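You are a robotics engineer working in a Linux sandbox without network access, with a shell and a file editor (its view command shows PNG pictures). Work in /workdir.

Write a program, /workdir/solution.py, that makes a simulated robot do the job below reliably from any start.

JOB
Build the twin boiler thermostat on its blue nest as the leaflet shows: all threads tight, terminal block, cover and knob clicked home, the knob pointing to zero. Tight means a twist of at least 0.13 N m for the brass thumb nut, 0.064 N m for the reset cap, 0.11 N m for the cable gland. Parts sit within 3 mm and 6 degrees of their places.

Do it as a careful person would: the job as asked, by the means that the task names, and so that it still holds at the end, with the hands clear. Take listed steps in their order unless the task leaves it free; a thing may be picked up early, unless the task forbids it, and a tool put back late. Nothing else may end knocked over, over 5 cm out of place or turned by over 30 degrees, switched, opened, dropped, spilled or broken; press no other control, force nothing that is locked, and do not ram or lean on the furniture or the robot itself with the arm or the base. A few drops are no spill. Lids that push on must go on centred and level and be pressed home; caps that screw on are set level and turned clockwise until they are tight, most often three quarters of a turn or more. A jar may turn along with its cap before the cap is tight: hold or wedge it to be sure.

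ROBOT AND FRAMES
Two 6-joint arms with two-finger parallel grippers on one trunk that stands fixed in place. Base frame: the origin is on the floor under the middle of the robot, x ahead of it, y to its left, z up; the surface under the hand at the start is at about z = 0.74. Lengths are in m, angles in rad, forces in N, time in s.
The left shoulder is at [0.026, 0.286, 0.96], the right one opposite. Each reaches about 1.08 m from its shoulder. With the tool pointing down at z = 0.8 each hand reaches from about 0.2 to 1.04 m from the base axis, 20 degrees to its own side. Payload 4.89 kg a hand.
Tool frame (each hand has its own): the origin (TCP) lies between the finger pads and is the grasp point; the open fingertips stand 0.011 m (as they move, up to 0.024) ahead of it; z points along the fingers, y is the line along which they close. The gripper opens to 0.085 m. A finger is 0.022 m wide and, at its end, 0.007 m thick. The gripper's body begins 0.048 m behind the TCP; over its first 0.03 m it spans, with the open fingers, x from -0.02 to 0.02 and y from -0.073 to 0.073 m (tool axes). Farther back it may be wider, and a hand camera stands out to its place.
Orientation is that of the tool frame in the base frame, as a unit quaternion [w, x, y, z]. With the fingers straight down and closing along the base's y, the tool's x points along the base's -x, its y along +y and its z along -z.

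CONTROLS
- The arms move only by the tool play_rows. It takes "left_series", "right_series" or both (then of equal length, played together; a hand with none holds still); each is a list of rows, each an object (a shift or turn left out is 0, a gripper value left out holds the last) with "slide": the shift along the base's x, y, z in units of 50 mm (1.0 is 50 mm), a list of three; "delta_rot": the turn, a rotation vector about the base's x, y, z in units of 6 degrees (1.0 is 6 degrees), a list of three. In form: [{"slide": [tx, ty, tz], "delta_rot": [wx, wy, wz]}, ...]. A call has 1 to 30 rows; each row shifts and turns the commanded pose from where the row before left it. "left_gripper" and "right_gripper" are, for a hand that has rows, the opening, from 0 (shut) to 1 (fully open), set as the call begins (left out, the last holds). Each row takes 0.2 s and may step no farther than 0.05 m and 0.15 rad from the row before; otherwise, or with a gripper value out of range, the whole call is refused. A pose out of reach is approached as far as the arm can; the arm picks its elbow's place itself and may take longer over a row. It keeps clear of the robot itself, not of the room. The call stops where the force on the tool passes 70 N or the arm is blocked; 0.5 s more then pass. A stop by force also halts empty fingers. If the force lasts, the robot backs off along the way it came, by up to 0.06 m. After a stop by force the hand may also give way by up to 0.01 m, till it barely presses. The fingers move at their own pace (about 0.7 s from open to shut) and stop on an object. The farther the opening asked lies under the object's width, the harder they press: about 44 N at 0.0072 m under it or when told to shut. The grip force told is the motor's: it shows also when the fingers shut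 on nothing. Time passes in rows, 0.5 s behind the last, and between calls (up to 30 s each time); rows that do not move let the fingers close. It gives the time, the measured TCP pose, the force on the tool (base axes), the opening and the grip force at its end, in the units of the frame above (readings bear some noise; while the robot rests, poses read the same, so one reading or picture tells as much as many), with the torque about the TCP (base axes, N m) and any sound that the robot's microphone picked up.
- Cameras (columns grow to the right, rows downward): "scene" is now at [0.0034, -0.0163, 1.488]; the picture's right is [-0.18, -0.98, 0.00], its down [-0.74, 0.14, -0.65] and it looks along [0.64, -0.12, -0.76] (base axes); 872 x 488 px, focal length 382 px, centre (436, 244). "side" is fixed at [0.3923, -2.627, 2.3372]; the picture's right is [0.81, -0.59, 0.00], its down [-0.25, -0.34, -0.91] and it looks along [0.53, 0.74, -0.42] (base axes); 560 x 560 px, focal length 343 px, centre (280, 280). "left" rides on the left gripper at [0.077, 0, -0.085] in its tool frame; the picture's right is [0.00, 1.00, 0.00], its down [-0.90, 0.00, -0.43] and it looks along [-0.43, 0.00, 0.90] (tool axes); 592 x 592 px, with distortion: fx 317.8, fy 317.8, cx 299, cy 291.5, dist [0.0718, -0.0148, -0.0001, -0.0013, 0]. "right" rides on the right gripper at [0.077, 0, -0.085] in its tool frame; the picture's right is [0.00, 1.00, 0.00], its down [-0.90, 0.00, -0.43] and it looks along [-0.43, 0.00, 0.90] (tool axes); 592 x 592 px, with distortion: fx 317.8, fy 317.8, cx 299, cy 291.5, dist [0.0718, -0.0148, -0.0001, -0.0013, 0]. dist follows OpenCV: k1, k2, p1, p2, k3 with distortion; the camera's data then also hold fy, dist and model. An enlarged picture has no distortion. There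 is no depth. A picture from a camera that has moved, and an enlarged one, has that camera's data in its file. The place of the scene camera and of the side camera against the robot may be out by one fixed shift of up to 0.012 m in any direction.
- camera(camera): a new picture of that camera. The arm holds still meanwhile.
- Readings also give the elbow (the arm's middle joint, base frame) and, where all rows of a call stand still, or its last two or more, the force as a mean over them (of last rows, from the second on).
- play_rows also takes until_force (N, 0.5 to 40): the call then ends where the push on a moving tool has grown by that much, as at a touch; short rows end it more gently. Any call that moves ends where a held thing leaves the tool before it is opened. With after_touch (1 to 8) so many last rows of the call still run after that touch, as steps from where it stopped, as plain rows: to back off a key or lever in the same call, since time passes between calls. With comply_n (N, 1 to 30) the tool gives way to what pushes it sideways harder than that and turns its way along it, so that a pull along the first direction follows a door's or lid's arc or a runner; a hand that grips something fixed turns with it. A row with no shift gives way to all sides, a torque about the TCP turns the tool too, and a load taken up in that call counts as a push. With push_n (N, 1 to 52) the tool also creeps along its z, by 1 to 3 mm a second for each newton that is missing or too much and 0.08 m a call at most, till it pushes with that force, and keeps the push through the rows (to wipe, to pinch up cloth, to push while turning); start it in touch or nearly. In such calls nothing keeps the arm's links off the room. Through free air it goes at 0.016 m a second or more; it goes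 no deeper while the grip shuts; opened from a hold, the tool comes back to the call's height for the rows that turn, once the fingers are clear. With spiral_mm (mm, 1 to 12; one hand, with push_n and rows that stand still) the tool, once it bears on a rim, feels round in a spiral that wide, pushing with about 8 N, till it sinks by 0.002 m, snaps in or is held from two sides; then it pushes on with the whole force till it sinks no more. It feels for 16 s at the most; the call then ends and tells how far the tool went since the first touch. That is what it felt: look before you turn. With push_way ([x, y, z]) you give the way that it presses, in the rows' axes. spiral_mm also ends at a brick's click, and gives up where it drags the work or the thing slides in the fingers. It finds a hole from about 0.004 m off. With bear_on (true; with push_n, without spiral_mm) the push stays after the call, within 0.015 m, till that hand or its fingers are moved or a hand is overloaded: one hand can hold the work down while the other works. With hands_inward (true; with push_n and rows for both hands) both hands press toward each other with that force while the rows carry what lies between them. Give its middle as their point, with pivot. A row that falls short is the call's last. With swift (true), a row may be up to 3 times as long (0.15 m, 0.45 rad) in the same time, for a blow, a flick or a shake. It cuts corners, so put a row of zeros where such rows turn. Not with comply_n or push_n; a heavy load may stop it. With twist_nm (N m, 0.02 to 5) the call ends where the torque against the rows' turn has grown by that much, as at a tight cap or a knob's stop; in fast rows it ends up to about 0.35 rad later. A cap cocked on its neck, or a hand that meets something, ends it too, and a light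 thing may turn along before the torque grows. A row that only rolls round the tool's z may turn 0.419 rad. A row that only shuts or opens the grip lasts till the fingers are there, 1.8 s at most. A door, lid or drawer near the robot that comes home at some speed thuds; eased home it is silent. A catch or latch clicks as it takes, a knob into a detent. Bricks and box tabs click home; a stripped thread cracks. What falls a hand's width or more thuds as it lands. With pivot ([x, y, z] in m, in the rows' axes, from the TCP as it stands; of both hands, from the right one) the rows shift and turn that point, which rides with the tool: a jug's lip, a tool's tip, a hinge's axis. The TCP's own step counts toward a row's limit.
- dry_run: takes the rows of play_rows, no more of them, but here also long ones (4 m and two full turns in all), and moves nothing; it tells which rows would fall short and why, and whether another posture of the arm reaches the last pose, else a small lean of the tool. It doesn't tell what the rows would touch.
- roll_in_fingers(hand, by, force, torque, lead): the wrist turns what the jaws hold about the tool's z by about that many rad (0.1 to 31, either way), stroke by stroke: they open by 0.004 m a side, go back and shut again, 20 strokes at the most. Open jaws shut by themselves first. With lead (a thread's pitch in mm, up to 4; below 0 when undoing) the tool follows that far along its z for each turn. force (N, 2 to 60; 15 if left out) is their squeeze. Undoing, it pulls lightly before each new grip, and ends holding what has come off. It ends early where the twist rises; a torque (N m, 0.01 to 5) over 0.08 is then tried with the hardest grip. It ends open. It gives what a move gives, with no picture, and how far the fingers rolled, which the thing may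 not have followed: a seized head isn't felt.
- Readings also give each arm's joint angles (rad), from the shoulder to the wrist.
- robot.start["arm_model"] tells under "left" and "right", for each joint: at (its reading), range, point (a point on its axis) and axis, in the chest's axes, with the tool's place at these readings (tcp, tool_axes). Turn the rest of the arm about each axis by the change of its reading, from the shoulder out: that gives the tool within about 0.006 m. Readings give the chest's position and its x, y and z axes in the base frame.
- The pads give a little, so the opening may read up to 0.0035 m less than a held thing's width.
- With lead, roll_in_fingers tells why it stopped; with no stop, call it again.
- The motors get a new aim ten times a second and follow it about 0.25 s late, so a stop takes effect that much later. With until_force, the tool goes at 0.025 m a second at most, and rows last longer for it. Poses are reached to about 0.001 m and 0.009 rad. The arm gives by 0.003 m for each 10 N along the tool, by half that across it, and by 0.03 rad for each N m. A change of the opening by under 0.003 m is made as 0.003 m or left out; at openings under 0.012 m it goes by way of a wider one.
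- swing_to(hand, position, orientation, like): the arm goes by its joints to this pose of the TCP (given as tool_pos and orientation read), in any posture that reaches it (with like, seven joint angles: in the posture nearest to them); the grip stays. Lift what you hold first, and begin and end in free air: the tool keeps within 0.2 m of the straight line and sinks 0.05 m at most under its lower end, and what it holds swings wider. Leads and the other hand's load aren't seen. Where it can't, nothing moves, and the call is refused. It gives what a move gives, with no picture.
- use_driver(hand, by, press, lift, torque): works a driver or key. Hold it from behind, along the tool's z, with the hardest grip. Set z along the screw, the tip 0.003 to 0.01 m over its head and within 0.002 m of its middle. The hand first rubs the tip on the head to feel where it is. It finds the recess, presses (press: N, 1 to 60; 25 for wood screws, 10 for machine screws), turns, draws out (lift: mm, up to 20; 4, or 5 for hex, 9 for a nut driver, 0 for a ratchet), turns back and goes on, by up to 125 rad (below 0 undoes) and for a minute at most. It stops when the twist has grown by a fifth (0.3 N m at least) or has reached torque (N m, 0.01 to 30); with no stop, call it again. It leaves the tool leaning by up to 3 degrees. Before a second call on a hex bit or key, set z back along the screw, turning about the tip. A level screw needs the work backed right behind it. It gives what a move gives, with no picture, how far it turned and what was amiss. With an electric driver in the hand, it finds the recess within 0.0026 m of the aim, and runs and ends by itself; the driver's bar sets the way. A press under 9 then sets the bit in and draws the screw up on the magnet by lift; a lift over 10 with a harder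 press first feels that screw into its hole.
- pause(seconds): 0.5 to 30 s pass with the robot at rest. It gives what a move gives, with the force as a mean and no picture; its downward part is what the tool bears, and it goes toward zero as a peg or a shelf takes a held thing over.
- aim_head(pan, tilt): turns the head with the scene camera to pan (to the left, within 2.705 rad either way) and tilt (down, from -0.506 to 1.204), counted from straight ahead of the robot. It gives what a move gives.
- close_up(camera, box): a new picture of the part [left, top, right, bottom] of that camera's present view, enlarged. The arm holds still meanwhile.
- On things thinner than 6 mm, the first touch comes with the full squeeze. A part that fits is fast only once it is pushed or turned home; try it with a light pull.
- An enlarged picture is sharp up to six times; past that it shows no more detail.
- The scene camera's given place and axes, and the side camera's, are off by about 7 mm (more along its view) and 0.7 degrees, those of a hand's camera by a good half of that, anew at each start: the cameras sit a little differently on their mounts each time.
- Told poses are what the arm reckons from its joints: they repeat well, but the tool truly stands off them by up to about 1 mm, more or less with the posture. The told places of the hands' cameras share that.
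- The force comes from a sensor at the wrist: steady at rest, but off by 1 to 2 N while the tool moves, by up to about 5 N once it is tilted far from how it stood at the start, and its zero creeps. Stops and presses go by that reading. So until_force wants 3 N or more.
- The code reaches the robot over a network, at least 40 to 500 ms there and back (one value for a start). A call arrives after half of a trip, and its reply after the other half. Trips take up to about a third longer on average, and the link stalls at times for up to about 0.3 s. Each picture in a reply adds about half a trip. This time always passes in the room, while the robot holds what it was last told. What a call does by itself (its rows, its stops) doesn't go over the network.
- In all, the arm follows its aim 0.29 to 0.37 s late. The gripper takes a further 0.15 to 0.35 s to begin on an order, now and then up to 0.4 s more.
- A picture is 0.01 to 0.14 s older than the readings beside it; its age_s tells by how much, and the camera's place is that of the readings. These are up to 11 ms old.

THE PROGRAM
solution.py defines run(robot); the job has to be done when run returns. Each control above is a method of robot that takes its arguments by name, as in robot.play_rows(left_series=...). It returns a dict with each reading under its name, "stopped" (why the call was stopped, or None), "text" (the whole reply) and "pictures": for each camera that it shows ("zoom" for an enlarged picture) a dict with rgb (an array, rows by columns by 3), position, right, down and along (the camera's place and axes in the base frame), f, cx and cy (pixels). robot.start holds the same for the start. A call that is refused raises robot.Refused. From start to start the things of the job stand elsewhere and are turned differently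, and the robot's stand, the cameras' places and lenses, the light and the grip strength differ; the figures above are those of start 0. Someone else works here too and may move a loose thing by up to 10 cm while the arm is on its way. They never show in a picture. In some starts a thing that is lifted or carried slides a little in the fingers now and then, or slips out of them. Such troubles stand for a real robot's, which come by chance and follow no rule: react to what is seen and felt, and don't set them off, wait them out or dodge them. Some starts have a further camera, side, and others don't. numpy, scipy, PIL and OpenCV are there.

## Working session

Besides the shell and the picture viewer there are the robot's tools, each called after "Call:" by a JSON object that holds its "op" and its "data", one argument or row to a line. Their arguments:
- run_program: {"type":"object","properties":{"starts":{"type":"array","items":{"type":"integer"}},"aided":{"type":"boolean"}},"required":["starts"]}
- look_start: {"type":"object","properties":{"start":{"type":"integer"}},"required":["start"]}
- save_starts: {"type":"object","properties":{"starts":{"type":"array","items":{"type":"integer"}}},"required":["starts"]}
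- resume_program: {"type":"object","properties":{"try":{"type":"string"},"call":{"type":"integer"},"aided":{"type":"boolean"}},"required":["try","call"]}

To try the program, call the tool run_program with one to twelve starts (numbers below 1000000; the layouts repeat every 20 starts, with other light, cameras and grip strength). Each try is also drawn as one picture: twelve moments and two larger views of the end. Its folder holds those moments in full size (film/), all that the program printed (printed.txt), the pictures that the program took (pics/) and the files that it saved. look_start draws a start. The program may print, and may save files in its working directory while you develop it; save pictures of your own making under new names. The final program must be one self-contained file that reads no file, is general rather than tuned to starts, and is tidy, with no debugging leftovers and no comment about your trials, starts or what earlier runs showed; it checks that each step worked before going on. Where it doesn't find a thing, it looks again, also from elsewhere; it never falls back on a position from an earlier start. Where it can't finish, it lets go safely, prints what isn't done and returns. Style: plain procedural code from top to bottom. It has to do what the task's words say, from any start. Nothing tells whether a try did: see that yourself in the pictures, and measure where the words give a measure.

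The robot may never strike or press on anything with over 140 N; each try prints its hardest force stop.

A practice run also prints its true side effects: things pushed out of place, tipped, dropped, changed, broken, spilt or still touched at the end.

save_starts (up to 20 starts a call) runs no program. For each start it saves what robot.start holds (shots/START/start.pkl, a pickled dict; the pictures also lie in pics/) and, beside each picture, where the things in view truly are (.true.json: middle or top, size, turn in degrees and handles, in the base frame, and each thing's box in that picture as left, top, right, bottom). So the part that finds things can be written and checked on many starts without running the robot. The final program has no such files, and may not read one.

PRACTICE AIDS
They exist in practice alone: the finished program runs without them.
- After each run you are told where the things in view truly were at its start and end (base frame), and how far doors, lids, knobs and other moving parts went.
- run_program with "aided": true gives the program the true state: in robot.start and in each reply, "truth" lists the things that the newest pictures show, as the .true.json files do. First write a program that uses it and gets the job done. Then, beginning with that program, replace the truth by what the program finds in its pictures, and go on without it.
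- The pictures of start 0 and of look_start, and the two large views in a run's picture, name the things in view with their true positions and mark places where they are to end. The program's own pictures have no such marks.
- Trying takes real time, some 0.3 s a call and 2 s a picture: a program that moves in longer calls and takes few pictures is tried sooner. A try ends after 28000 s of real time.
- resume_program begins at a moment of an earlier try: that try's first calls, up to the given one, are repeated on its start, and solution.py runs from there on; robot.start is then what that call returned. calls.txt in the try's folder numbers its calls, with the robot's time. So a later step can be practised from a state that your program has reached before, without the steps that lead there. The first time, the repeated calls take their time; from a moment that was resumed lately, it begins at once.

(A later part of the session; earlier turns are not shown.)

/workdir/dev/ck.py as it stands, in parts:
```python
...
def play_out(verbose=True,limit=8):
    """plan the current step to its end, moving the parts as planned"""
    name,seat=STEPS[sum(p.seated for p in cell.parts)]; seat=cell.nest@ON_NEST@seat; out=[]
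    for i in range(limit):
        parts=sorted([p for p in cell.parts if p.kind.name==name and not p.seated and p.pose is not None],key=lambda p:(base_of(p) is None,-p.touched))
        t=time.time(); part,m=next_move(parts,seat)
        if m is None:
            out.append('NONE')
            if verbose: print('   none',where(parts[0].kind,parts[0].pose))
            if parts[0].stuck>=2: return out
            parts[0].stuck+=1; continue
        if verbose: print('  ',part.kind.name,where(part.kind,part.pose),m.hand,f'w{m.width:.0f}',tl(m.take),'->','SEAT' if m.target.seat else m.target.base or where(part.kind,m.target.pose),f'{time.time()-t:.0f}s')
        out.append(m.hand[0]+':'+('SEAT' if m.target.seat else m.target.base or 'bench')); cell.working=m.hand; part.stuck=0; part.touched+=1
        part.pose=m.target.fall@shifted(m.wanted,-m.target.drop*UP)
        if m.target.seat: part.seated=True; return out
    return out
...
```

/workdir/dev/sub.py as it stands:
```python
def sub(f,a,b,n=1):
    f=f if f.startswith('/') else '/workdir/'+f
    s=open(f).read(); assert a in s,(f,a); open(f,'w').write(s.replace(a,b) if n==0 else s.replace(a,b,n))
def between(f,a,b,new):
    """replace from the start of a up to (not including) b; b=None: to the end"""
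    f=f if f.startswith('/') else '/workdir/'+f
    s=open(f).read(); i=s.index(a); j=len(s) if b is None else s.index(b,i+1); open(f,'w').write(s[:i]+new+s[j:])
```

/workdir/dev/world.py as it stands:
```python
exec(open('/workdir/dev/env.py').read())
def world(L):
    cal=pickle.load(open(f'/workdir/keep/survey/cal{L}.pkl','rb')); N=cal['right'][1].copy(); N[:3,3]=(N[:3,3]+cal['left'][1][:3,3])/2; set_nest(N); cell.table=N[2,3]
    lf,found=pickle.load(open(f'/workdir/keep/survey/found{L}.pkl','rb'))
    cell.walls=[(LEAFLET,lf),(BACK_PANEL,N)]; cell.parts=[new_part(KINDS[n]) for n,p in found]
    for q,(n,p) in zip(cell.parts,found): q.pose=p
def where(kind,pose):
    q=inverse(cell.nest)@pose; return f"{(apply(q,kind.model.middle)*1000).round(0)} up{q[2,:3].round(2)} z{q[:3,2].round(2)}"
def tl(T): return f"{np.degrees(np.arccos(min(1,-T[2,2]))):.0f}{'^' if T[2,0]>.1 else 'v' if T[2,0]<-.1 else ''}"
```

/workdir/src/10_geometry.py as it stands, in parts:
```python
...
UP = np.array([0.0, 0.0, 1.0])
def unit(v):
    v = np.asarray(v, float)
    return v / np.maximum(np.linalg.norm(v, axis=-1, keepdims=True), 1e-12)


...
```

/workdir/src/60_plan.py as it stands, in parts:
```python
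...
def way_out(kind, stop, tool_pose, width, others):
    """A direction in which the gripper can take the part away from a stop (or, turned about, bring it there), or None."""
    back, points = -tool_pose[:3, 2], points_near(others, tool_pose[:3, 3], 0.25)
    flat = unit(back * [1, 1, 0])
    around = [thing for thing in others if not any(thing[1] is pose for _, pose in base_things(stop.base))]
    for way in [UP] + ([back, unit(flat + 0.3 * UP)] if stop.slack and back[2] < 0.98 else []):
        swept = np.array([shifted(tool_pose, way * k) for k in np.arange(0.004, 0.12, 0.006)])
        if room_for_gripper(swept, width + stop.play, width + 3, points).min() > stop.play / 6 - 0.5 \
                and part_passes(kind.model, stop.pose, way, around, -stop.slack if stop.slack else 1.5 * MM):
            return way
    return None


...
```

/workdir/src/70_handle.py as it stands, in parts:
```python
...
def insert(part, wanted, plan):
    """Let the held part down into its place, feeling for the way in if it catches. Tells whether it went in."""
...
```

```bash
cd /workdir; export OMP_NUM_THREADS=1 OPENBLAS_NUM_THREADS=1; python3 dev/ck.py keep/ck/57_108.80.pkl keep/ck/77_109.90.pkl | cut -c1-170; sed -n '/\[53 t110/,/\[66 t167/p' runs/023_start77/log.txt | grep -E "^    #|FAIL|left the" | cut -c1-200; grep -A14 "chassis \[-208" runs/016_start57/log.txt | grep -E "^    #|chassis \["| cut -c1-160;  sed -n '/chassis \[-208/,/insert/p' runs/016_start57/log.txt | grep -E "^    #|in hand" | tail -9| cut -c1-200
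```

```text
keep/ck/57_108.80.pkl nest [ 0.72  -0.051  0.74 ]
[[-460.0, 190.0], [200.0, -130.0], [100.0, 170.0], [360.0, 20.0], [380.0, 220.0], [-240.0, 220.0], [-120.0, -130.0], [190.0, -130.0]]
   chassis [-208.   -2.   41.] up[ 0.05 -0.13  0.99] z[-0.04 -0.13  0.99] right w42 12v -> SEAT 1s
keep/ck/77_109.90.pkl nest [ 0.72 -0.05  0.74]
[[460.0, 220.0], [460.0, 70.0], [-460.0, 180.0], [200.0, -130.0], [100.0, 170.0], [340.0, 20.0], [-120.0, -130.0], [190.0, -130.0]]
   chassis [-208.   -2.   41.] up[ 0.05 -0.13  0.99] z[-0.04 -0.13  0.99] right w42 12v -> SEAT 0s
    #54 145.4 play_rows {'right_series': 20, 'right_gripper': 0.567} -> [-201.07  -17.73  104.92] F[ 0.4 -0.4  0.2] Tz0.030 gap48.5 g0 e[-1.16 -0.4  -2.19][0.08 0.05 0.11] 
    #56 148.1 play_rows {'right_series': 1} -> [-199.92  -14.89   85.3 ] F[ 0.1 -0.2  0.4] Tz0.020 gap48.5 g0 e[-0.38 -0.75 -2.51][ 0.11  0.19 -0.13] 
    #57 150.4 play_rows {'right_series': 7, 'until_force': 6.0} -> [-198.72  -11.69   51.2 ] F[ 0.  -0.2  0.8] Tz0.010 gap48.5 g0 e[-0.97 -0.86 -2.25][ 0.12  0.07 -0.01] 
    #59 152.8 play_rows {'right_series': 4, 'until_force': 6.0} -> [-198.42   -9.38   36.82] F[-0.4  0.   0.3] Tz0.020 gap48.5 g0 e[-1.21 -0.64 -1.56][ 0.19 -0.16  0.11] 
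    #60 155.2 play_rows {'right_series': 1, 'right_gripper': 0.0} -> [-198.62   -9.58   36.72] F[-0.3 -0.1  0.6] Tz0.020 gap42.5 g44 e[-1.41 -0.44 -1.66][ 0.24 -0.01  0.11] 
    #62 158.1 play_rows {'right_series': 7} -> [-198.41   -9.87  105.02] F[-2.1  0.8 -6.3] Tz0.150 gap42.5 g44 e[-2.11 -0.24 -3.36][-0.07  0.62  0.34] 
    #63 161.3 play_rows {'right_series': 19} -> [-114.54   35.64  132.93] F[ 0.3 -0.4  0.1] Tz0.020 gap1.5 g2 e[-56.42 102.    -1.54][-3.78 -1.89 77.5 ]! {'stopped': 'stopped in row 9 (right hand): th
      travel failed right bring 1 calls stopped in row 9 (right hand): the held thing left the tool; the commanded pose is now the measured one
    [63 t161 r397] PUT FAILED chassis held
    #64 162.5 play_rows {'right_series': 1, 'right_gripper': 0.0} -> [-114.64   35.54  133.03] F[ 0.   0.1 -0.1] Tz0.010 gap0.0 g32 e[-0.1  0.1  0.1][ 0.11 -0.01  0.  ] 
    #65 164.4 play_rows {'right_series': 1, 'right_gripper': 0.567} -> [-114.64   35.54  133.03] F[0.2 0.  0. ] Tz0.000 gap48.5 g0 e[-0.1  0.1  0.1][ 0.11 -0.01  0.  ] 
    #66 166.7 play_rows {'right_series': 7} -> [-117.14   30.94  202.63] F[ 0.1 -0.4  0.2] Tz0.000 gap48.5 g0 e[-0.   -0.17 -0.09][ 0.11 -0.01  0.  ] 
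  [53 t109 r337] chassis [-208.   -2.   41.] up[ 0.05 -0.13  0.99] right w42 z7.4 12>7 way0.3 to SEAT 4s
    #54 144.1 play_rows {'right_series': 20, 'right_gripper': 0.567} -> [-193.15  -24.29  104.8 ] F[-0.2  0.   0.3] Tz-0.010 gap48.4 g0 e[-1.94 -0.46  0.12][ 0.
    #56 146.7 play_rows {'right_series': 1} -> [-194.68  -20.77   85.34] F[-0.1  0.3  1. ] Tz0.000 gap48.4 g0 e[-2.02  0.86 -0.08][ 0.17 -0.15 -0.33] 
    #57 149.0 play_rows {'right_series': 7, 'until_force': 6.0} -> [-194.78  -13.97   51.64] F[-0.1  0.3  1.3] Tz0.000 gap48.4 g0 e[-2.51  0.42  0.21][ 0.07 -0.
    #59 151.4 play_rows {'right_series': 4, 'until_force': 6.0} -> [-196.02  -10.27   36.49] F[-0.1  0.1  0.7] Tz-0.010 gap48.4 g0 e[-2.2   0.42  0.04][ 0.07 -0
    #60 153.5 play_rows {'right_series': 1, 'right_gripper': 0.0} -> [-195.92  -10.27   36.59] F[-0.2  0.3  0.9] Tz-0.030 gap42.4 g52 e[-2.2   0.32  0.14][ 0.12
    #62 156.6 play_rows {'right_series': 9} -> [-168.8  -116.09   68.92] F[-0.1  0.5  0.4] Tz-0.020 gap24.8 g1 e[ 3.51  1.66 -2.15][ 0.34 -0.03 -0.06]! {'stoppe
      fit chassis in hand v1 d[-0.15 -0.03 -0.07] r[ 0.1  -0.   -0.17] s0.67 at [-11.84  -0.08  -4.25]
    #101 259.5 play_rows {'left_series': 7} -> [-182.84  -56.07   99.54] F[ 0.3 -0.4 -2.5] Tz0.000 gap42.4 g52 e[-0.83 -0.09  0.62][-0.18 -0.09 -0.16] 
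    #102 264.5 play_rows {'left_series': 19} -> [-10.49  89.66 130.64] F[-0.5  0.  -2.4] Tz-0.010 gap42.4 g52 e[-1.28 -1.16  0.29][ 0.29 -0.04 -0.33] 
      in hand chassis True scores [] pads[ 0.07 -0.02  2.43] r[-0.07  2.37  0.04] n1600 gap42.4
    #105 267.2 play_rows {'left_series': 3} -> [-13.46   0.75 132.91] F[ 0.1  0.  -2. ] Tz0.000 gap42.4 g52 e[-0.07 -0.6   0.03][ 0.08 -0.24 -0.26] 
    #106 268.7 play_rows {'left_series': 3, 'until_force': 6.0} -> [-12.26  -0.55 118.21] F[ 0.3 -0.5 -2.1] Tz0.020 gap42.4 g52 e[-0.15 -1.24  0.08][-0.04  0.31 -0.21] 
      in hand chassis True scores [] pads[-0. -0.  0.] r[-0. -0. -0.] n1548 gap42.4
    #109 271.0 play_rows {'left_series': 1} -> [-13.21  -0.7  118.18] F[ 0.1 -0.4 -2.3] Tz0.020 gap42.4 g52 e[-0.39 -0.92  0.09][ 0.4   0.13 -0.16] 
    #110 273.4 play_rows {'left_series': 7, 'until_force': 8} -> [-13.11  -0.5  103.08] F[ 0.  -0.2 -1.8] Tz0.000 gap42.4 g53 e[-0.44 -0.7   7.01][ 0.36  0.1  -0.11]! {'stopped': 'stopped in row 7 (le
```

```bash
cd /workdir; export OMP_NUM_THREADS=1 OPENBLAS_NUM_THREADS=1; sed -i "s/f'w{m.width:.0f}',tl(m.take),/f'w{m.width:.0f}',tl(m.take),f'way{m.way[2]:.2f}',/" dev/ck.py; python3 dev/ck.py keep/ck/57_108.80.pkl keep/ck/77_109.90.pkl | grep chassis| cut -c1-170; sed -n '/^    #62 156/,/^    #66 /p' runs/016_start57/log.txt | cut -c1-330; grep -A4 "LOOK FOR chassis" runs/016_start57/printed.txt | head -12; cat dev/fallen.py | head -30; cat dev/dropper.py | head -40
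```

```text
   chassis [-208.   -2.   41.] up[ 0.05 -0.13  0.99] z[-0.04 -0.13  0.99] right w42 12v way0.29 -> SEAT 1s
   chassis [-208.   -2.   41.] up[ 0.05 -0.13  0.99] z[-0.04 -0.13  0.99] right w42 12v way0.29 -> SEAT 0s
    #62 156.6 play_rows {'right_series': 9} -> [-168.8  -116.09   68.92] F[-0.1  0.5  0.4] Tz-0.020 gap24.8 g1 e[ 3.51  1.66 -2.15][ 0.34 -0.03 -0.06]! {'stopped': 'stopped in row 9 (right hand): the held thing left the tool; the commanded pose is now the', 'stopped in row 9 (right hand)': 'the held thing left the tool; the comm
    [62 t157 r368] TAKE FAILED chassis held
    [62 t157 r368] SET ASIDE chassis gap24.8
    #63 157.8 play_rows {'right_series': 1, 'right_gripper': 0.0} -> [-168.9  -115.89   69.22] F[-0.3  0.   0.5] Tz0.010 gap0.0 g42 e[0.2 0.1 0.3][-0.05  0.1  -0.  ] 
    #64 159.7 play_rows {'right_series': 1, 'right_gripper': 0.567} -> [-168.9  -115.89   69.12] F[-0.1  0.   0.5] Tz0.000 gap48.0 g0 e[0.2 0.1 0.2][-0.05  0.1  -0.  ] 
    #65 162.0 play_rows {'right_series': 7} -> [-165.   -130.    137.22] F[0.5 0.  0.5] Tz-0.010 gap48.0 g0 e[ 0.29  0.22 -0.13][-0.05  0.1  -0.  ] 
    [65 t162 r371] LOOK FOR chassis [-180. -107.   74.] up[ 0.05 -0.12  0.99] tumbled
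    #66 165.8 play_rows {'right_series': 13, 'right_gripper': 1.0} -> [-309.08 -205.47  165.96] F[-0.1  0.3  1.3] Tz0.010 gap84.8 g0 e[-0.17  0.29  0.33][ 0.12  0.06 -0.05] 
    [65 t162 r371] LOOK FOR chassis [-180. -107.   74.] up[ 0.05 -0.12  0.99] tumbled
      search chassis 2s e0.67 c0.90 [-192.  -46.   33.] up[ 0. -0.  1.]
      search chassis anyhow 8s e0.67 c0.90 [-192.  -46.   33.] up[ 0. -0.  1.]
    [71 t176 r393] -> [-192.  -46.   33.] up[-0.  0.  1.]
  [71 t176 r393] chassis [-192.  -46.   33.] up[-0.  0.  1.] right w42 z6.5 0>0 way1.0 to SEAT 0s
--
    [83 t208 r430] LOOK FOR chassis [-191.  -46.  103.] up[ 0. -0.  1.] tumbled
      search chassis 2s e0.60 c0.94 [-192.  -49.   33.] up[ 0. -0.  1.]
      search chassis anyhow 9s e0.60 c0.94 [-192.  -49.   33.] up[ 0. -0.  1.]
    [92 t229 r467] -> [-192.  -49.   33.] up[ 0. -0.  1.]
  [92 t229 r467] chassis [-192.  -49.   33.] up[ 0. -0.  1.] left w42 z6.5 0>0 way1.0 to SEAT 0s
"""fallen.py N seed kinds...: can the planner recover a part from each stable pose on the bench? prints the moves it takes"""
exec(open('/workdir/dev/noplan.py').read().split("_w=way_out")[0])
def stable_ups(k):
    ups=[]
    for u in sorted((upward(k,u) for u in k.sides),key=lambda u:-np.abs(u).max()):
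        if len(k.turns)==2 and u[0]+u[1]<-.01: u=u*[-1,-1,1]
        if k.name=='terminal' and abs(u).max()<.9 or k.name in('pin','sensor','gland') and u[2]>.99: continue
        if all(angle(u,v)>(.7 if k.name=='knob' else .2) for v in ups): ups.append(unit(u))
    return ups
def scene(name,L):
    world(L); i=[n for n,_ in STEPS].index(name); i+=STEPS[i+1:i+2] and STEPS[i+1][0]==name or 0
    for n,s in STEPS[:i]:
        p=[p for p in cell.parts if p.kind.name==n and not p.seated][0]; p.pose=cell.nest@ON_NEST@s; p.seated=True
    return [p for p in cell.parts if p.kind.name==name and not p.seated][0],cell.nest@ON_NEST@STEPS[i][1]
def drop(part,up,rng,gap=.012):
    m=part.kind.model
    while True:
        rot=turn(UP*rng.uniform(0,7))@aligning(up,UP); spot=apply(cell.nest,[rng.uniform(-.35,.35),rng.uniform(-.15,.2),0])
        pose=frame(rot,spot-(rot@m.middle)*[1,1,0]-(m.corners@rot[2]).min()*UP); pts=points_near(obstacles(part),spot,m.radius+.03)
        if not len(pts) or clearance(m,apply(inverse(pose),pts),.03).min()>gap:
            if overlap(m,pose,obstacles(part))<.0005: part.pose=pose; return
LAYOUTS=[L for L in range(20) if os.path.exists(f'/workdir/keep/survey/found{L}.pkl') and len(pickle.load(open(f'/workdir/keep/survey/found{L}.pkl','rb'))[1])==20]
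def solve_out(part,seat):
    out=''
    for _ in range(6):
        p,m=next_move([part],seat)
        if m is None:
            s=stop_at(part.pose); th=obstacles(part); rate_stop(part.kind,grasps_of(part.kind),s,th,skylines(th,.005))
            return out+('-' if np.isfinite(s.costs).any() else 'X')+('P' if plan_push(part,th) else '')
        tip=np.degrees(angle(m.target.fall[:3,2],UP))
"""dropper.py N seed kinds...: crude quasi-static drops onto the nest; what does the planner make of them?"""
exec(open('/workdir/dev/fallen.py').read().split("if __name__")[0])
def fall(kind,pose,things,rng,steps=900):
    m=kind.model; com=m.skin.mean(0); own=m.cloud[::len(m.cloud)//500+1]; own=np.concatenate([own,m.corners[::len(m.corners)//150+1]])
    st={}
    def pen(p):
        c=apply(p,com)
        if 'c' not in st or np.linalg.norm(c-st['c'])>.008:
            st['c']=c; st['t']=[(a,inverse(b)) for a,b in things if clearance(a,apply(inverse(b),c[None]),m.radius*1.4+.012)[0]<m.radius*1.4+.011]
        w=apply(p,own); d=cell.table-w[:,2].min()
        for a,b in st['t']:
            d=max(d,-clearance(a,apply(b,w),.0002).min())
            if d>.0002: break
        return d
    tol=max(.0002,pen(pose)+1e-5)
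    while pen(shifted(pose,-.001*UP))<tol: pose=shifted(pose,-.001*UP)
    idle=0
    for i in range(steps*3):
        s=10**rng.uniform(-3.6,-2.5); c=apply(pose,com); d=rng.normal(0,s,3)*(rng.random(3)<.7); d[2]=-abs(d[2])-.15*np.hypot(*d[:2])-s*.03
        w=rng.normal(0,s/m.radius*1.5,3)*[1,1,.3]*(rng.random()<.8)
        p=frame(turn(w),c+d-turn(w)@c)@pose
        if pen(p)<tol:
            pose=p; idle=0
            while pen(shifted(pose,-.001*UP))<tol: pose=shifted(pose,-.001*UP)
        else: idle+=1
        if idle>150: break
    return pose
def nest_drop(name,rng):
    part,seat=scene(name,rng.choice(LAYOUTS)); k=part.kind
    while True:
        w=rng.normal(0,.35,3) if rng.random()<.7 else rng.normal(0,2,3)
        pose=shifted(frame(turn(w)@seat[:3,:3],seat[:3,3]*[1,1,0]),cell.nest[:3,:3]@[rng.normal(0,.035),rng.normal(0,.022),0]+(cell.table+.2+k.model.radius)*UP)
        part.pose=fall(k,pose,obstacles(part),rng)
        if on_nest(part): return part,seat
def recover(part,seat,rng):
    out=''
    for _ in range(8):
        if part.kind.name not in THREADS and part.kind.name not in CLICKS and apart(part.kind,part.pose,seat)<2*MM: return out+'S'
        p,m=next_move([part],seat)
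        if m is None:
```

```bash
cd /workdir; export OMP_NUM_THREADS=1 OPENBLAS_NUM_THREADS=1; python3 - <<'E'
import sys; sys.path.insert(0,'dev')
from sub import *
sub('src/60_plan.py',"([back, unit(flat + 0.3 * UP)] if stop.slack","([back, unit(flat + UP), unit(flat + 0.3 * UP)] if stop.slack")
E
sed -n 40,70p dev/dropper.py; sed -n 30,50p dev/fallen.py; python3 dev/ck.py keep/ck/57_108.80.pkl | grep chassis| cut -c1-170; (timeout 560 python3 dev/dropper.py 10 5 bridge blade > /tmp/d1.txt 2>&1 & timeout 560 python3 dev/dropper.py 10 6 deck cover > /tmp/d2.txt 2>&1; wait); cut -c1-200 /tmp/d1.txt /tmp/d2.txt
```

```text
        if m is None:
            if part.stuck:
                q=plan_push(part,obstacles(part))
                if q is None and part.stuck==2: return out+'X'
                if q: out+=f'P{np.linalg.norm(q.shift)*1000:.0f}'; part.pushed=q.shift; part.pose=fall(part.kind,shifted(part.pose,q.shift),obstacles(part),rng)
            else: out+='.'
            part.stuck=min(part.stuck+1,2); continue
        out+='o' if p is not part else 'S' if m.target.seat else 'h' if m.target.base else 't' if angle(m.target.fall[:3,2],UP)>.02 else 'b'
        if p is part and not m.target.seat: return out+'+'
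        if m.target.seat: return out
        p.pose=m.target.fall@shifted(m.wanted,-m.target.drop*UP)
    return out+'?'
def state(): return dict(parts=[{**vars(p),'kind':p.kind.name} for p in cell.parts],leaflet=cell.walls[0][1],nest=cell.nest)
if __name__=='__main__':
  os.makedirs('/workdir/keep/drops',exist_ok=True)
  for name in sys.argv[3:]:
    for i in range(int(sys.argv[1])):
        rng=np.random.default_rng([int(sys.argv[2]),i,len(name)]); t=time.time(); f=f'/workdir/keep/drops/{name}_{sys.argv[2]}_{i}.pkl'
        if os.path.exists(f): part=load_state(f); seat=cell.nest@ON_NEST@STEPS[sum(p.seated for p in cell.parts)][1]
        else:
            part,seat=nest_drop(name,rng); pickle.dump(dict(state(),index=[p is part for p in cell.parts].index(True)),open(f,'wb'))
        w=where(part.kind,part.pose).split(' z')[0]; r=recover(part,seat,rng)
        print(name,i,w,r,f'{time.time()-t:.0f}s',flush=True)
        tip=np.degrees(angle(m.target.fall[:3,2],UP))
        out+='o' if p is not part else 'S' if m.target.seat else 'h' if m.target.base else f't{tip:.0f}'+'d'*(m.target.drop>0) if tip>1 else 'b'
        if m.target.seat: return out
        p.pose=m.target.fall@shifted(m.wanted,-m.target.drop*UP)
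    return out+'?'
if __name__=='__main__':
  for name in sys.argv[3:]:
    for up in stable_ups(KINDS[name]):
        if up[2]>.99: continue
        rng=np.random.default_rng(int(sys.argv[2])); out=[]; t=time.time()
        for _ in range(int(sys.argv[1])):
            part,seat=scene(name,rng.choice(LAYOUTS)); drop(part,up,rng); out.append(solve_out(part,seat))
        print(name,up.round(2),' '.join(out),f'{time.time()-t:.0f}s',flush=True)
   chassis [-208.   -2.   41.] up[ 0.05 -0.13  0.99] z[-0.04 -0.13  0.99] right w42 12v way0.71 -> SEAT 1s
bridge 0 [-12.  66.  22.] up[ 0.   -0.32  0.95] b+ 11s
bridge 1 [28. 59. 76.] up[ 0.86 -0.51  0.03] t+ 40s
bridge 2 [ 22.  21. 125.] up[-0.38 -0.12  0.92] S 2s
bridge 3 [-10. -84.  23.] up[0.   0.85 0.53] b+ 19s
bridge 4 [49. 56. 20.] up[0.   0.08 1.  ] b+ 9s
bridge 5 [22. 56. 22.] up[ 0.   -0.31  0.95] b+ 10s
bridge 6 [-16. -64.  21.] up[-0.    0.93  0.37] b+ 18s
bridge 7 [-20. -10. 139.] up[-0.23  0.59  0.77] S 2s
bridge 8 [ 31. -60.  22.] up[0.   0.91 0.41] b+ 20s
bridge 9 [10. 59. 73.] up[-0.88 -0.33  0.35] b+ 10s
blade 0 [-37.  -3. 120.] up[ 0.28 -0.45 -0.85] b+ 12s
blade 1 [-16. -47.   9.] up[-0.24  0.   -0.97] b+ 13s
blade 2 [ 56. -25.  82.] up[-0.2   0.32  0.93] S 1s
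blade 3 [ 46. -50.   4.] up[ 0. -0.  1.] b+ 8s
blade 4 [ 21.  21. 105.] up[ 0.   -0.01  1.  ] S 1s
blade 5 [-13. -64.   4.] up[ 0.   -0.01  1.  ] b+ 7s
blade 6 [54. 21. 92.] up[-0.57  0.05  0.82] S 1s
blade 7 [-86.  55.   8.] up[ 0.01 -0.48  0.88] b+ 9s
blade 8 [ -8. -43.  10.] up[0.01 0.87 0.49] b+ 8s
blade 9 [ -7. -48.  10.] up[-0.22  0.12  0.97] S 1s
deck 0 [ 4. 57. 20.] up[ 0.09 -0.14  0.99] b+ 15s
deck 1 [56. 57. 20.] up[-0.01 -0.21  0.98] ob+ 19s
deck 2 [ 10.  -3. 110.] up[-0.37  0.08  0.93] S 1s
deck 3 [-14. -17. 117.] up[-0.05 -0.11  0.99] S 1s
deck 4 [85.  1. 91.] up[-0.03  0.01  1.  ] S 2s
deck 5 [-46.   8. 121.] up[ 0.97  0.   -0.26] b+ 15s
deck 6 [ 19.   9. 108.] up[ 0.24 -0.23  0.94] oS 2s
deck 7 [ 22.   5. 104.] up[-0.03 -0.18  0.98] S 1s
deck 8 [ 24. -21. 100.] up[-0.4  -0.04  0.91] oS 2s
deck 9 [ 30.   4. 106.] up[-0.68  0.05  0.73] S 2s
cover 0 [32. 60. 97.] up[-0.92  0.38  0.12] .P24b+ 92s
cover 1 [ -8. -14. 145.] up[-0.07  0.4   0.91] S 1s
cover 2 [ -5. -39. 132.] up[-0.38  0.66  0.65] S 2s
cover 3 [-22.  58. 113.] up[ 0.   -0.97  0.23] o.P48b+ 59s
cover 4 [ 34. -71.  38.] up[-0.  0.  1.] b+ 8s
cover 5 [10. 91. 29.] up[-0. -1. -0.] .P48b+ 44s
cover 6 [98. 47. 63.] up[-0.37 -0.92  0.12] b+ 9s
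cover 7 [-16.  54. 126.] up[ 0.62 -0.03  0.78] S 2s
cover 8 [ 46. -13. 130.] up[-0.21  0.4   0.89] S 1s
cover 9 [ 29. -49. 210.] up[ 0.63 -0.74 -0.23] b+ 8s
```

```bash
cd /workdir; sed -n '/^# -.* shapes/,/^def shape/p' src/10_geometry.py | head -75; grep -n "^def " src/50_find.py; sed -n '/^def ranked/,/^def [a-z_]*(.*\n/p' src/50_find.py | head -42
```

```text
# ---------------------------------------------------------------- shapes
# A shape is a union of stacks; a stack is a pile of convex polygons (given in mm).


def stack(rings, colour, solid=True):
    return SimpleNamespace(rings=np.array(rings, float) * MM, colour=colour, solid=solid)


def box(x0, x1, y0, y1, z0, z1, colour, bevel=0.0):
    def ring(z, inset):
        a, b, c, d = x0 + inset, x1 - inset, y0 + inset, y1 - inset
        if not bevel:
            return [(a, c, z), (b, c, z), (b, d, z), (a, d, z)]
        e = bevel - 0.6 * inset
        return [(a, c + e, z), (a + e, c, z), (b - e, c, z), (b, c + e, z),
                (b, d - e, z), (b - e, d, z), (a + e, d, z), (a, d - e, z)]
    levels = [(z0, bevel), (z0 + bevel, 0), (z1 - bevel, 0), (z1, bevel)] if bevel else [(z0, 0), (z1, 0)]
    return stack([ring(*level) for level in levels], colour)


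def lathe(x, y, profile, colour, sides=None, solid=True):
    """A turned body from (radius, height) pairs; with sides, a prism with its corners at that radius."""
    n = sides or (12 if max(r for r, _ in profile) < 4.9 else 24)
    grow = 1.0 if sides else 1.0 + (np.pi / n) ** 2 / 4
    steps = np.arange(n) * 2 * np.pi / n
    return stack([[(x + grow * r * np.cos(a), y + grow * r * np.sin(a), z) for a in steps] for r, z in profile],
                 colour, solid)


def rod(x, y, radius, z0, z1, colour, sides=None):
    return lathe(x, y, [(radius, z0), (radius, z1)], colour, sides)


def bore(x, y, radius, z0, z1):
    return lathe(x, y, [(radius, z0), (radius, z1)], None, solid=False)


def stack_normals(rings):
    following = np.roll(rings, -1, axis=1)
    return unit(np.cross(following[1:] - rings[:-1], rings[1:] - following[:-1]))


def stack_edges(part):
    """Ends of each edge and the normals of the two faces that meet in it."""
    rings, sides = part.rings, stack_normals(part.rings) * (1 if part.solid else -1)
    cap = np.tile(UP, (1, rings.shape[1], 1))
    faces = np.concatenate([-cap, sides, cap])
    edges = np.stack([rings, np.roll(rings, -1, axis=1), faces[:-1], faces[1:]], axis=2).reshape(-1, 4, 3)
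    if not part.solid:
        return edges
    ribs = np.stack([rings[:-1], rings[1:], np.roll(sides, 1, axis=1), sides], axis=2).reshape(-1, 4, 3)
    return np.concatenate([edges, ribs])


def stack_slabs(part):
    """The stack's convex layers as (bounding planes, corners, colour)."""
    slabs = []
    for low, high, normals in zip(part.rings, part.rings[1:], stack_normals(part.rings)):
        if high[0, 2] - low[0, 2] > 0.05 * MM:
            planes = np.tile([0.0, 0.0, 1.0, -high[0, 2]], (26, 1))
            planes[1] = [0.0, 0.0, -1.0, low[0, 2]]
            planes[2:2 + len(low)] = np.column_stack([normals, -np.sum(normals * low, axis=1)])
            slabs.append((planes, np.concatenate([low, high]), part.colour))
    return slabs


def stack_skin(part, step, rng):
    """Points strewn evenly over the stack's surface, with their normals."""
    rings = np.concatenate([np.broadcast_to(part.rings[:1].mean(axis=1), part.rings[:1].shape), part.rings,
                            np.broadcast_to(part.rings[-1:].mean(axis=1), part.rings[:1].shape)])
    following = np.roll(rings, -1, axis=1)
    corners = np.concatenate([np.stack([rings[:-1], following[:-1], following[1:]], axis=2),
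                              np.stack([rings[:-1], following[1:], rings[1:]], axis=2)]).reshape(-1, 3, 3)
    normals = np.cross(corners[:, 1] - corners[:, 0], corners[:, 2] - corners[:, 0])
    area = np.cumsum(np.linalg.norm(normals, axis=1) / 2)
11:def edge_maps(view, slack):
26:def taken_maps(view):
31:def ramp(x, zero, one):
35:def colour_maps(view):
61:def spread_directions(count):
69:def template(model, sight):
87:def summed(maps, layers, u, v, offsets):
97:def scan(model, poses, view, shrink, maps, offsets, stride):
113:def square_of_shifts(radius, step, heights=(0.0,)):
118:def agreement(model, poses, views, slack, shifts, stride):
137:def ranked(model, poses, views, slack, shifts=np.zeros((1, 3)), stride=1):
147:def distinct(kind, poses, gap, count):
158:def climbed(model, poses, views, step):
172:def best_shift(model, poses, views, radius, step):
176:def share_in_view(view, model, pose):
181:def sampled_skin(view, model, pose, others):
190:def colour_matches(view, model, pose, others):
197:def colour_score(kind, pose, views, others):
210:def evidence(model, pose, views, others):
221:def unexplained(view, known):
241:def colour_spots(views, colour, size, heights, low, high):
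267:def orientations(kind, anyhow):
283:def apart(kind, a, b):
290:def gap_to(model, pose, things):
296:def overlap(model, pose, things):
301:def marked_poses(kind, mark, views, low, high, known, anyhow):
332:def candidates(kind, views, low, high, known, anyhow):
341:def views_of(model, pose, views, count=7):
347:def known_already(kind, pose, known):
351:def judged(kind, pose, views, known, reach, sunk=4 * MM, air=np.inf):
364:def flipped(kind, pose, flip):
369:def polished(kind, fit, views, known, air):
381:def search(kind, views, low, high, known, anyhow=False):
def ranked(model, poses, views, slack, shifts=np.zeros((1, 3)), stride=1):
    """Each pose under its best shift, those that agree best with the pictures first."""
    poses = np.asarray(poses)
    scores = agreement(model, poses, views, slack, shifts, stride)
    best = np.argsort(-scores.max(axis=1))[:25000]
    poses = poses[best].astype(float)
    poses[:, :3, 3] += shifts[scores[best].argmax(axis=1)]
    return poses


def distinct(kind, poses, gap, count):
    """The first so many of these poses that lie more than gap apart."""
    marks = kind.model.middle + kind.model.radius * np.eye(3)[2 * kind.round:] * np.array([[1], [-1]])[:, None]
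    marks = np.clip(marks.reshape(-1, 3), kind.model.low, kind.model.high)
    places, chosen, left = marks @ poses[:, :3, :3].transpose(0, 2, 1) + poses[:, None, :3, 3], [], np.arange(len(poses))
    while len(left) and len(chosen) < count:
        chosen.append(left[0])
        left = left[np.abs(places[left] - places[left[0]]).max(axis=(1, 2)) > gap]
    return poses[chosen]


def climbed(model, poses, views, step):
    """These poses, each improved by trying ever smaller random changes; the best first."""
    rng, arms = np.random.default_rng(0), np.linalg.norm((model.high - model.low) * (1 - np.eye(3)), axis=1) / 2
    for size in step * np.array([1, 1, 0.7, 0.7, 0.5, 0.5, 0.35]):
        changes = np.tile(np.eye(4), (60, 1, 1))
        moves = rng.normal(0, size, (59, 6)) * (rng.random((59, 6)) < 0.5)
        changes[1:, :3, :3] = Rotation.from_rotvec(moves[:, :3] / arms).as_matrix()
        changes[1:, :3, 3] = moves[:, 3:] * np.maximum(1, (model.high - model.low) / 0.06) + model.middle - changes[1:, :3, :3] @ model.middle
        tries = poses[:, None] @ changes
        scores = agreement(model, tries.reshape(-1, 4, 4), views, size, np.zeros((1, 3)), 2).reshape(tries.shape[:2])
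        poses = tries[np.arange(len(poses)), scores.argmax(axis=1)]
    return ranked(model, poses, views, 0.35 * step)


def best_shift(model, poses, views, radius, step):
    return ranked(model, poses, views, 0.7 * step, square_of_shifts(radius, step))[0]


def share_in_view(view, model, pose):
    local = apply(inverse(eye_pose(view)) @ pose, model.cloud[::len(model.cloud) // 40 + 1])
    return np.mean(inside(view, pixels(view, local)))
```

```bash
cd /workdir; sed -n '60,136p;180,240p;282,393p' src/50_find.py
```

```text
def spread_directions(count):
    height, around = 1 - (2 * np.arange(count) + 1) / count, np.pi * (3 - np.sqrt(5)) * np.arange(count)
    return np.column_stack([np.sqrt(1 - height ** 2) * np.cos(around), np.sqrt(1 - height ** 2) * np.sin(around), height])


SIGHTS = spread_directions(200)


def template(model, sight):
    """What shows from one of the standard directions: edge samples with tangents, then surface samples with colours."""
    if sight not in model.templates:
        eye = model.middle + SIGHTS[sight] * (0.3 + model.radius)
        edges = facing_edges(model, eye)
        edges = edges[~hidden(model, model.points[edges], eye)]
        lengths = np.cumsum(model.weights[edges] * np.linalg.norm(np.cross(model.tangents[edges], SIGHTS[sight]), axis=1))
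        edges = edges[np.searchsorted(lengths, (np.arange(120) + 0.5) / 120 * lengths[-1])]
        skin = np.flatnonzero(model.normals @ SIGHTS[sight] > 0.25)
        skin = skin[::len(skin) // 300 + 1]
        skin = skin[~hidden(model, model.skin[skin], eye)]
        skin = skin[np.linspace(0, len(skin) - 1, 60).astype(int)]
        paints = np.argmax(model.colours[skin, None] == COLOURS, axis=1)
        model.templates[sight] = np.block([[model.points[edges].T, model.skin[skin].T],
                                           [model.tangents[edges].T, np.tile(paints, (3, 1))]]).astype(np.float32)
    return model.templates[sight]


def summed(maps, layers, u, v, offsets):
    """Means over each row of samples with the samples moved by each offset, and the share of them that lies in the maps."""
    rows, columns = maps.shape[1:]
    valid = (u > 1) & (u < columns - 2) & (v > 1) & (v < rows - 2)
    places = np.where(valid, (layers * rows + (v + 0.5).astype(int)) * columns + (u + 0.5).astype(int), -maps.size)
    maps.flat[0] = 0
    sums = [maps.take(places + offset, mode='clip').sum(axis=1, dtype=np.int32) for offset in np.round(offsets).astype(int) @ [1, columns]]
    return np.column_stack(sums) / (100 * u.shape[1]), valid.mean(axis=1, keepdims=True)


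def scan(model, poses, view, shrink, maps, offsets, stride):
    """How well the model's edges, and its colours, agree with a picture's maps, for each pose under each offset."""
    local, n = (inverse(eye_pose(view)) @ poses).astype(np.float32), 120 // stride
    rots = local[:, :3, :3]
    middles = rots @ model.middle + local[:, :3, 3]
    sights, which = np.unique(np.argmin((middles[:, None] @ rots)[:, 0] @ SIGHTS.T, axis=1), return_inverse=True)
    samples = np.array([template(model, sight)[:, ::stride] for sight in sights])[which]
    points, tangents = rots @ samples[:, :3] + local[:, :3, 3:], rots @ samples[:, 3:, :n]
    x, y = points[:, 0] / points[:, 2], points[:, 1] / points[:, 2]
    across = np.arctan2(x[:, :n] * tangents[:, 2] - tangents[:, 0], tangents[:, 1] - y[:, :n] * tangents[:, 2])
    u, v = x * float(view.f) + float(view.centre[0]), y * float(view.f) + float(view.centre[1])
    bins = np.round(across / np.pi * DIRECTIONS).astype(int) % DIRECTIONS
    return (summed(maps[0], bins, u[:, :n] / shrink, v[:, :n] / shrink, offsets / shrink),
            summed(maps[1], samples[:, 3, n:].astype(int), u[:, n:] / 2, v[:, n:] / 2, offsets / 2))


def square_of_shifts(radius, step, heights=(0.0,)):
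    steps = np.arange(-round(radius / step), round(radius / step) + 1) * step
    return np.array([(x, y, z) for x in steps for y in steps for z in heights])


def agreement(model, poses, views, slack, shifts, stride):
    """How well each pose, under each shift, agrees with the pictures."""
    sums, counts = np.zeros((2, len(poses), len(shifts)), np.float32), np.zeros((2, len(poses), 1), np.float32)
    for view in views:
        middles = apply(inverse(eye_pose(view)), poses[:, :3, :3] @ model.middle + poses[:, :3, 3])
        near = np.flatnonzero(inside(view, pixels(view, middles), -0.5 * model.radius * view.f / 0.4) & (middles[:, 2] > 0.05))
        if not len(near):
            continue
        middle = middles[near].mean(axis=0)
        offsets = pixels(view, middle + shifts @ eye_pose(view)[:3, :3]) - pixels(view, middle)
        shrink = 2 ** int(np.clip(np.round(np.log2(slack * view.f / middle[2])), 1, 5) - 1)
        maps = edge_maps(view, 2 * shrink), colour_maps(view)
        for some in np.array_split(near, len(near) // 1000 + 1):
            for i, (means, shares) in enumerate(scan(model, poses[some], view, shrink, maps, offsets, stride)):
                sums[i, some] += means
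                counts[i, some] += shares
    return sums[0] / (counts[0] + 0.3) + 0.6 * sums[1] / (counts[1] + 0.3)



def sampled_skin(view, model, pose, others):
    """Pixel places and colours of some of the model's surface samples that this picture shows."""
    local = inverse(eye_pose(view)) @ pose
    skin = np.flatnonzero(dot(model.normals, unit(inverse(local)[:3, 3] - model.skin)) > 0.3)
    skin = skin[::len(skin) // 400 + 1]
    skin = skin[unblocked(view, model, pose, model.skin[skin], others)]
    return pixels(view, apply(local, model.skin[skin])), model.colours[skin]


def colour_matches(view, model, pose, others):
    """For some of the model's surface samples that this picture shows, their places in COLOURS and how much they look like that."""
    uv, colours = sampled_skin(view, model, pose, others)
    layers, (columns, rows) = np.argmax(colours[:, None] == COLOURS, axis=1), np.round(uv / 2).astype(int).T
    return layers, colour_maps(view)[layers, rows, columns] / 100


def colour_score(kind, pose, views, others):
    """How far the pictures show a part's colours where they should be; small patches count for more than their size.
    A part without a telling colour, which mirrors its surroundings, gets a middling score."""
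    if kind.marks[0][0] is None:
        return 0.5
    sums, counts = np.zeros(len(COLOURS)), np.zeros(len(COLOURS))
    for view in views:
        layers, likeness = colour_matches(view, kind.model, pose, others)
        np.add.at(sums, layers, likeness)
        np.add.at(counts, layers, 1)
    return np.sum(sums / np.sqrt(counts + 1e-9)) / (np.sqrt(counts).sum() + 1)


def evidence(model, pose, views, others):
    """What speaks for a pose in a picture, on average: the length (mm) of edge borne out beyond chance, and the colours."""
    total = 0.0
    for view in views:
        match, likeness = match_edges(view, model, pose, 0.7 * MM, others), colour_matches(view, model, pose, others)[1]
        if match:
            borne_out = assign(match, across_edges(match, inverse(eye_pose(view)) @ pose), 0.4 * MM)[2]
            total += match.weights @ (borne_out - 0.35) * model.step / MM + 250 * likeness.sum() / (len(likeness) + 10)
    return total / max(len(views), 1)


def unexplained(view, known):
    """The picture with the colours and edges that the known things account for toned down."""
    taken, lines = np.zeros(colour_maps(view).shape, np.uint8), np.zeros(view.rgb.shape[:2], np.uint8)
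    for model, pose in known + view.blockers:
        local = inverse(eye_pose(view)) @ pose
        middle = apply(local, model.middle)
        if model is BACK_PANEL or not inside(view, pixels(view, middle), -2 * view.f * model.radius / max(middle[2], 0.05)):
            continue
        for corners, paint in zip(model.slabs, model.paints):
            hull = cv2.convexHull(np.round(pixels(view, apply(local, corners)) / 2).astype(np.int32))
            cv2.fillConvexPoly(taken[COLOURS.index(paint)], hull, 1)
        uv = pixels(view, apply(local, model.points[facing_edges(model, inverse(local)[:3, 3])]))
        columns, rows = np.round(uv[inside(view, uv)]).astype(int).T
        lines[rows, columns] = 1
    pale, grow = [COLOURS.index(colour) for colour in PALE], 2 * int(view.f / 900 + 1) + 1
    taken[pale] = taken[pale].max(axis=0)
    taken = np.array([cv2.dilate(mask, np.ones((grow, grow))) for mask in taken])
    return SimpleNamespace(**{**vars(view), 'whole': view, 'lines': lines, 'taken': np.packbits(taken, axis=0)})



def apart(kind, a, b):
    """The farthest that a corner of the part's box lies from itself between two poses, turns that change nothing aside."""
    corners = np.array([kind.model.low, kind.model.high, kind.model.middle + [0, 0, kind.model.radius / 2]])
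    corners, turns = (corners * [0, 0, 1], kind.turns[:1]) if kind.round else (corners, kind.turns)
    return min(np.linalg.norm(apply(a @ turned, corners) - apply(b, corners), axis=1).max() for turned in turns)


def gap_to(model, pose, things):
    """How far the model is from the nearest of these things, up to 5 mm; below zero, how deep it reaches into one."""
    points = apply(pose, model.cloud[::len(model.cloud) // 300 + 1])
    return min(clearance(other, apply(inverse(place), points), 5 * MM).min() for other, place in things)


def overlap(model, pose, things):
    """How deep the model reaches into the bench or any of these things."""
    return max(cell.table - apply(pose, model.corners)[:, 2].min(), -gap_to(model, pose, things))


def marked_poses(kind, mark, views, low, high, known, anyhow):
    """Poses that put a mark of the part on the spots that have its colour (or, with none, anywhere), the likeliest first."""
    model, (colour, size, marks) = kind.model, mark
    rots = orientations(kind, anyhow)
    rots, marks = np.repeat(rots, len(marks), axis=0), np.tile(marks, (len(rots), 1))
    drops = dot(rots[:, 2], marks) - np.min(rots[:, 2] @ model.corners.T, axis=1)
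    skyline = skylines(known, model.radius)[0] - cell.table if anyhow else np.zeros(GRID_SIZE)
    rises, step = np.minimum(skyline, 0.16) + 0.016, np.clip(size / 5, 2.5 * MM, 5 * MM)
    x, y = np.meshgrid(np.arange(low[0], high[0], 9 * MM), np.arange(low[1], high[1], 9 * MM))
    region = apply(cell.nest, np.column_stack([x.ravel(), y.ravel(), 0 * x.ravel()]))
    if colour:
        heights = np.arange(max(drops.min() - size / 4, 2 * MM), drops.max() + rises[grid_index(region)].max(), max(4 * MM, size / 2))
        spots = colour_spots(views, colour, size, heights, low, high)
        shifts = square_of_shifts(max(size / 3, step), step, (-step, 0, step))
    else:
        spots = region + (drops[0] + rises[grid_index(region)][:, None] - 0.016) * UP
        spots = np.unique(np.concatenate([spots, region + drops[0] * UP]), axis=0)
        rots, drops, shifts = rots[:1], drops[:1], square_of_shifts(3 * MM, 3 * MM, (0, 3 * MM))
    for other, place in known:
        spots = spots[clearance(other, apply(inverse(place), spots), MM) > -MM]
    air = spots[:, None, 2] - cell.table - drops
    i, j = np.nonzero((air > -6 * MM - size / 2) & (air < rises[grid_index(spots)][:, None]))
    poses = np.tile(np.eye(4, dtype=np.float32), (len(i), 1, 1))
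    poses[:, :3, :3] = rots.astype(np.float32)[j]
    poses[:, :3, 3] = spots[i] - dot(rots, marks[:, None])[j] - np.minimum(air[i, j, None], 0) * UP
    if len(poses) * len(shifts) > 25000 * (1 + 7 * anyhow):
        slack = max(2.2 * step, anyhow * model.radius / 9)
        poses = ranked(model, poses, views, slack, stride=3)[:25000 * (1 + 7 * anyhow) // len(shifts)]
    return ranked(model, poses, views, step, shifts) if len(poses) else poses


def candidates(kind, views, low, high, known, anyhow):
    """Poses in which a part of this kind may lie on a part of the bench, the likeliest first."""
    if not anyhow:
        return marked_poses(kind, kind.marks[0], views, low, high, known, False)
    step = np.clip(kind.model.radius / 8, 2 * MM, 8 * MM)
    poses = np.concatenate([distinct(kind, marked_poses(kind, mark, views, low, high, known, True), 2 * step, 100) for mark in kind.marks])
    return climbed(kind.model, poses, views, step) if len(poses) else poses


def views_of(model, pose, views, count=7):
    """The pictures that show most of a thing."""
    shares = np.array([share_in_view(view, model, pose) for view in views])
    return [views[i] for i in np.argsort(-shares, kind='stable')[:count] if shares[i] > 0.25]


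def known_already(kind, pose, known):
    return any(model is kind.model and apart(kind, pose, place) < 5 * MM for model, place in known)


def judged(kind, pose, views, known, reach, sunk=4 * MM, air=np.inf):
    """The pose fitted to the pictures, and how well they bear it out.
    The score is zero if they don't, if it is sunk into other things, or if it has more air than that around it."""
    near = views_of(kind.model, pose, views)
    pose, edges = fit_pose(kind.model, pose, near, reach, [0.005] * 3 + [0.15] * 3, known)
    pose = flipped(kind, pose, UPSIDE_DOWN * (kind.name in REVERSIBLE and pose[2, 2] < 0))
    colours = colour_score(kind, pose, near, known)
    likely = edges > 0.15 and (colours > 0.2 or edges > 0.6) and overlap(kind.model, pose, known) < sunk \
        and overlap(kind.model, pose, [thing for thing in known if thing[0] is not LEAFLET]) > -air
    return SimpleNamespace(pose=pose, edges=edges, colours=colours,
                           score=(edges + 0.5 * colours) * (likely and not known_already(kind, pose, known)))


def flipped(kind, pose, flip):
    """The pose with the part turned about its own middle."""
    return pose @ frame(turn(flip), kind.model.middle[2] * (UP - turn(flip) @ UP))


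def polished(kind, fit, views, known, air):
    """The best of a fit, of its close neighbours and of the same turned end for end."""
    model, step, fits = kind.model, np.clip(kind.model.radius / 15, MM, 3 * MM), [fit]
    wobbles = [np.zeros(3), *(sign * 2.5 * step / model.radius * axis for axis in np.eye(3) for sign in (-1, 1))]
    for flip in kind.flips:
        poses = [flipped(kind, flipped(kind, fit.pose, flip), wobble) for wobble in wobbles]
        shifts = square_of_shifts(3 * step, step, step * np.arange(-2, 3))
        pose = ranked(model, poses, views_of(model, fit.pose, views), step, shifts)[0]
        fits.append(judged(kind, pose, views, known, 2 * step, air=air))
    return max(fits, key=lambda other: other.score)


def search(kind, views, low, high, known, anyhow=False):
    """The fit of a part of this kind that lies on a part of the bench and isn't among the known things, or None."""
    fits, air = [], 4 * MM if anyhow else np.inf
    poses = candidates(kind, [unexplained(view, known) for view in views], low, high, known, anyhow)[:1000]
    for pose in distinct(kind, poses, (0.3 if anyhow else 0.5) * kind.model.radius, 30 if anyhow else 10):
        fits.append(judged(kind, pose, views, known, np.clip(kind.model.radius / 6, 3 * MM, 8 * MM), air=air))
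        if len(fits) >= 4 + 6 * anyhow and any(fit.score and fit.edges > 0.4 + 0.1 * anyhow for fit in fits):
            break
    best = max(fits, key=lambda fit: fit.score, default=None)
    if best and best.score:
        best = polished(kind, best, views, known, air)
        return best if best.edges > 0.33 else None
    return None
```

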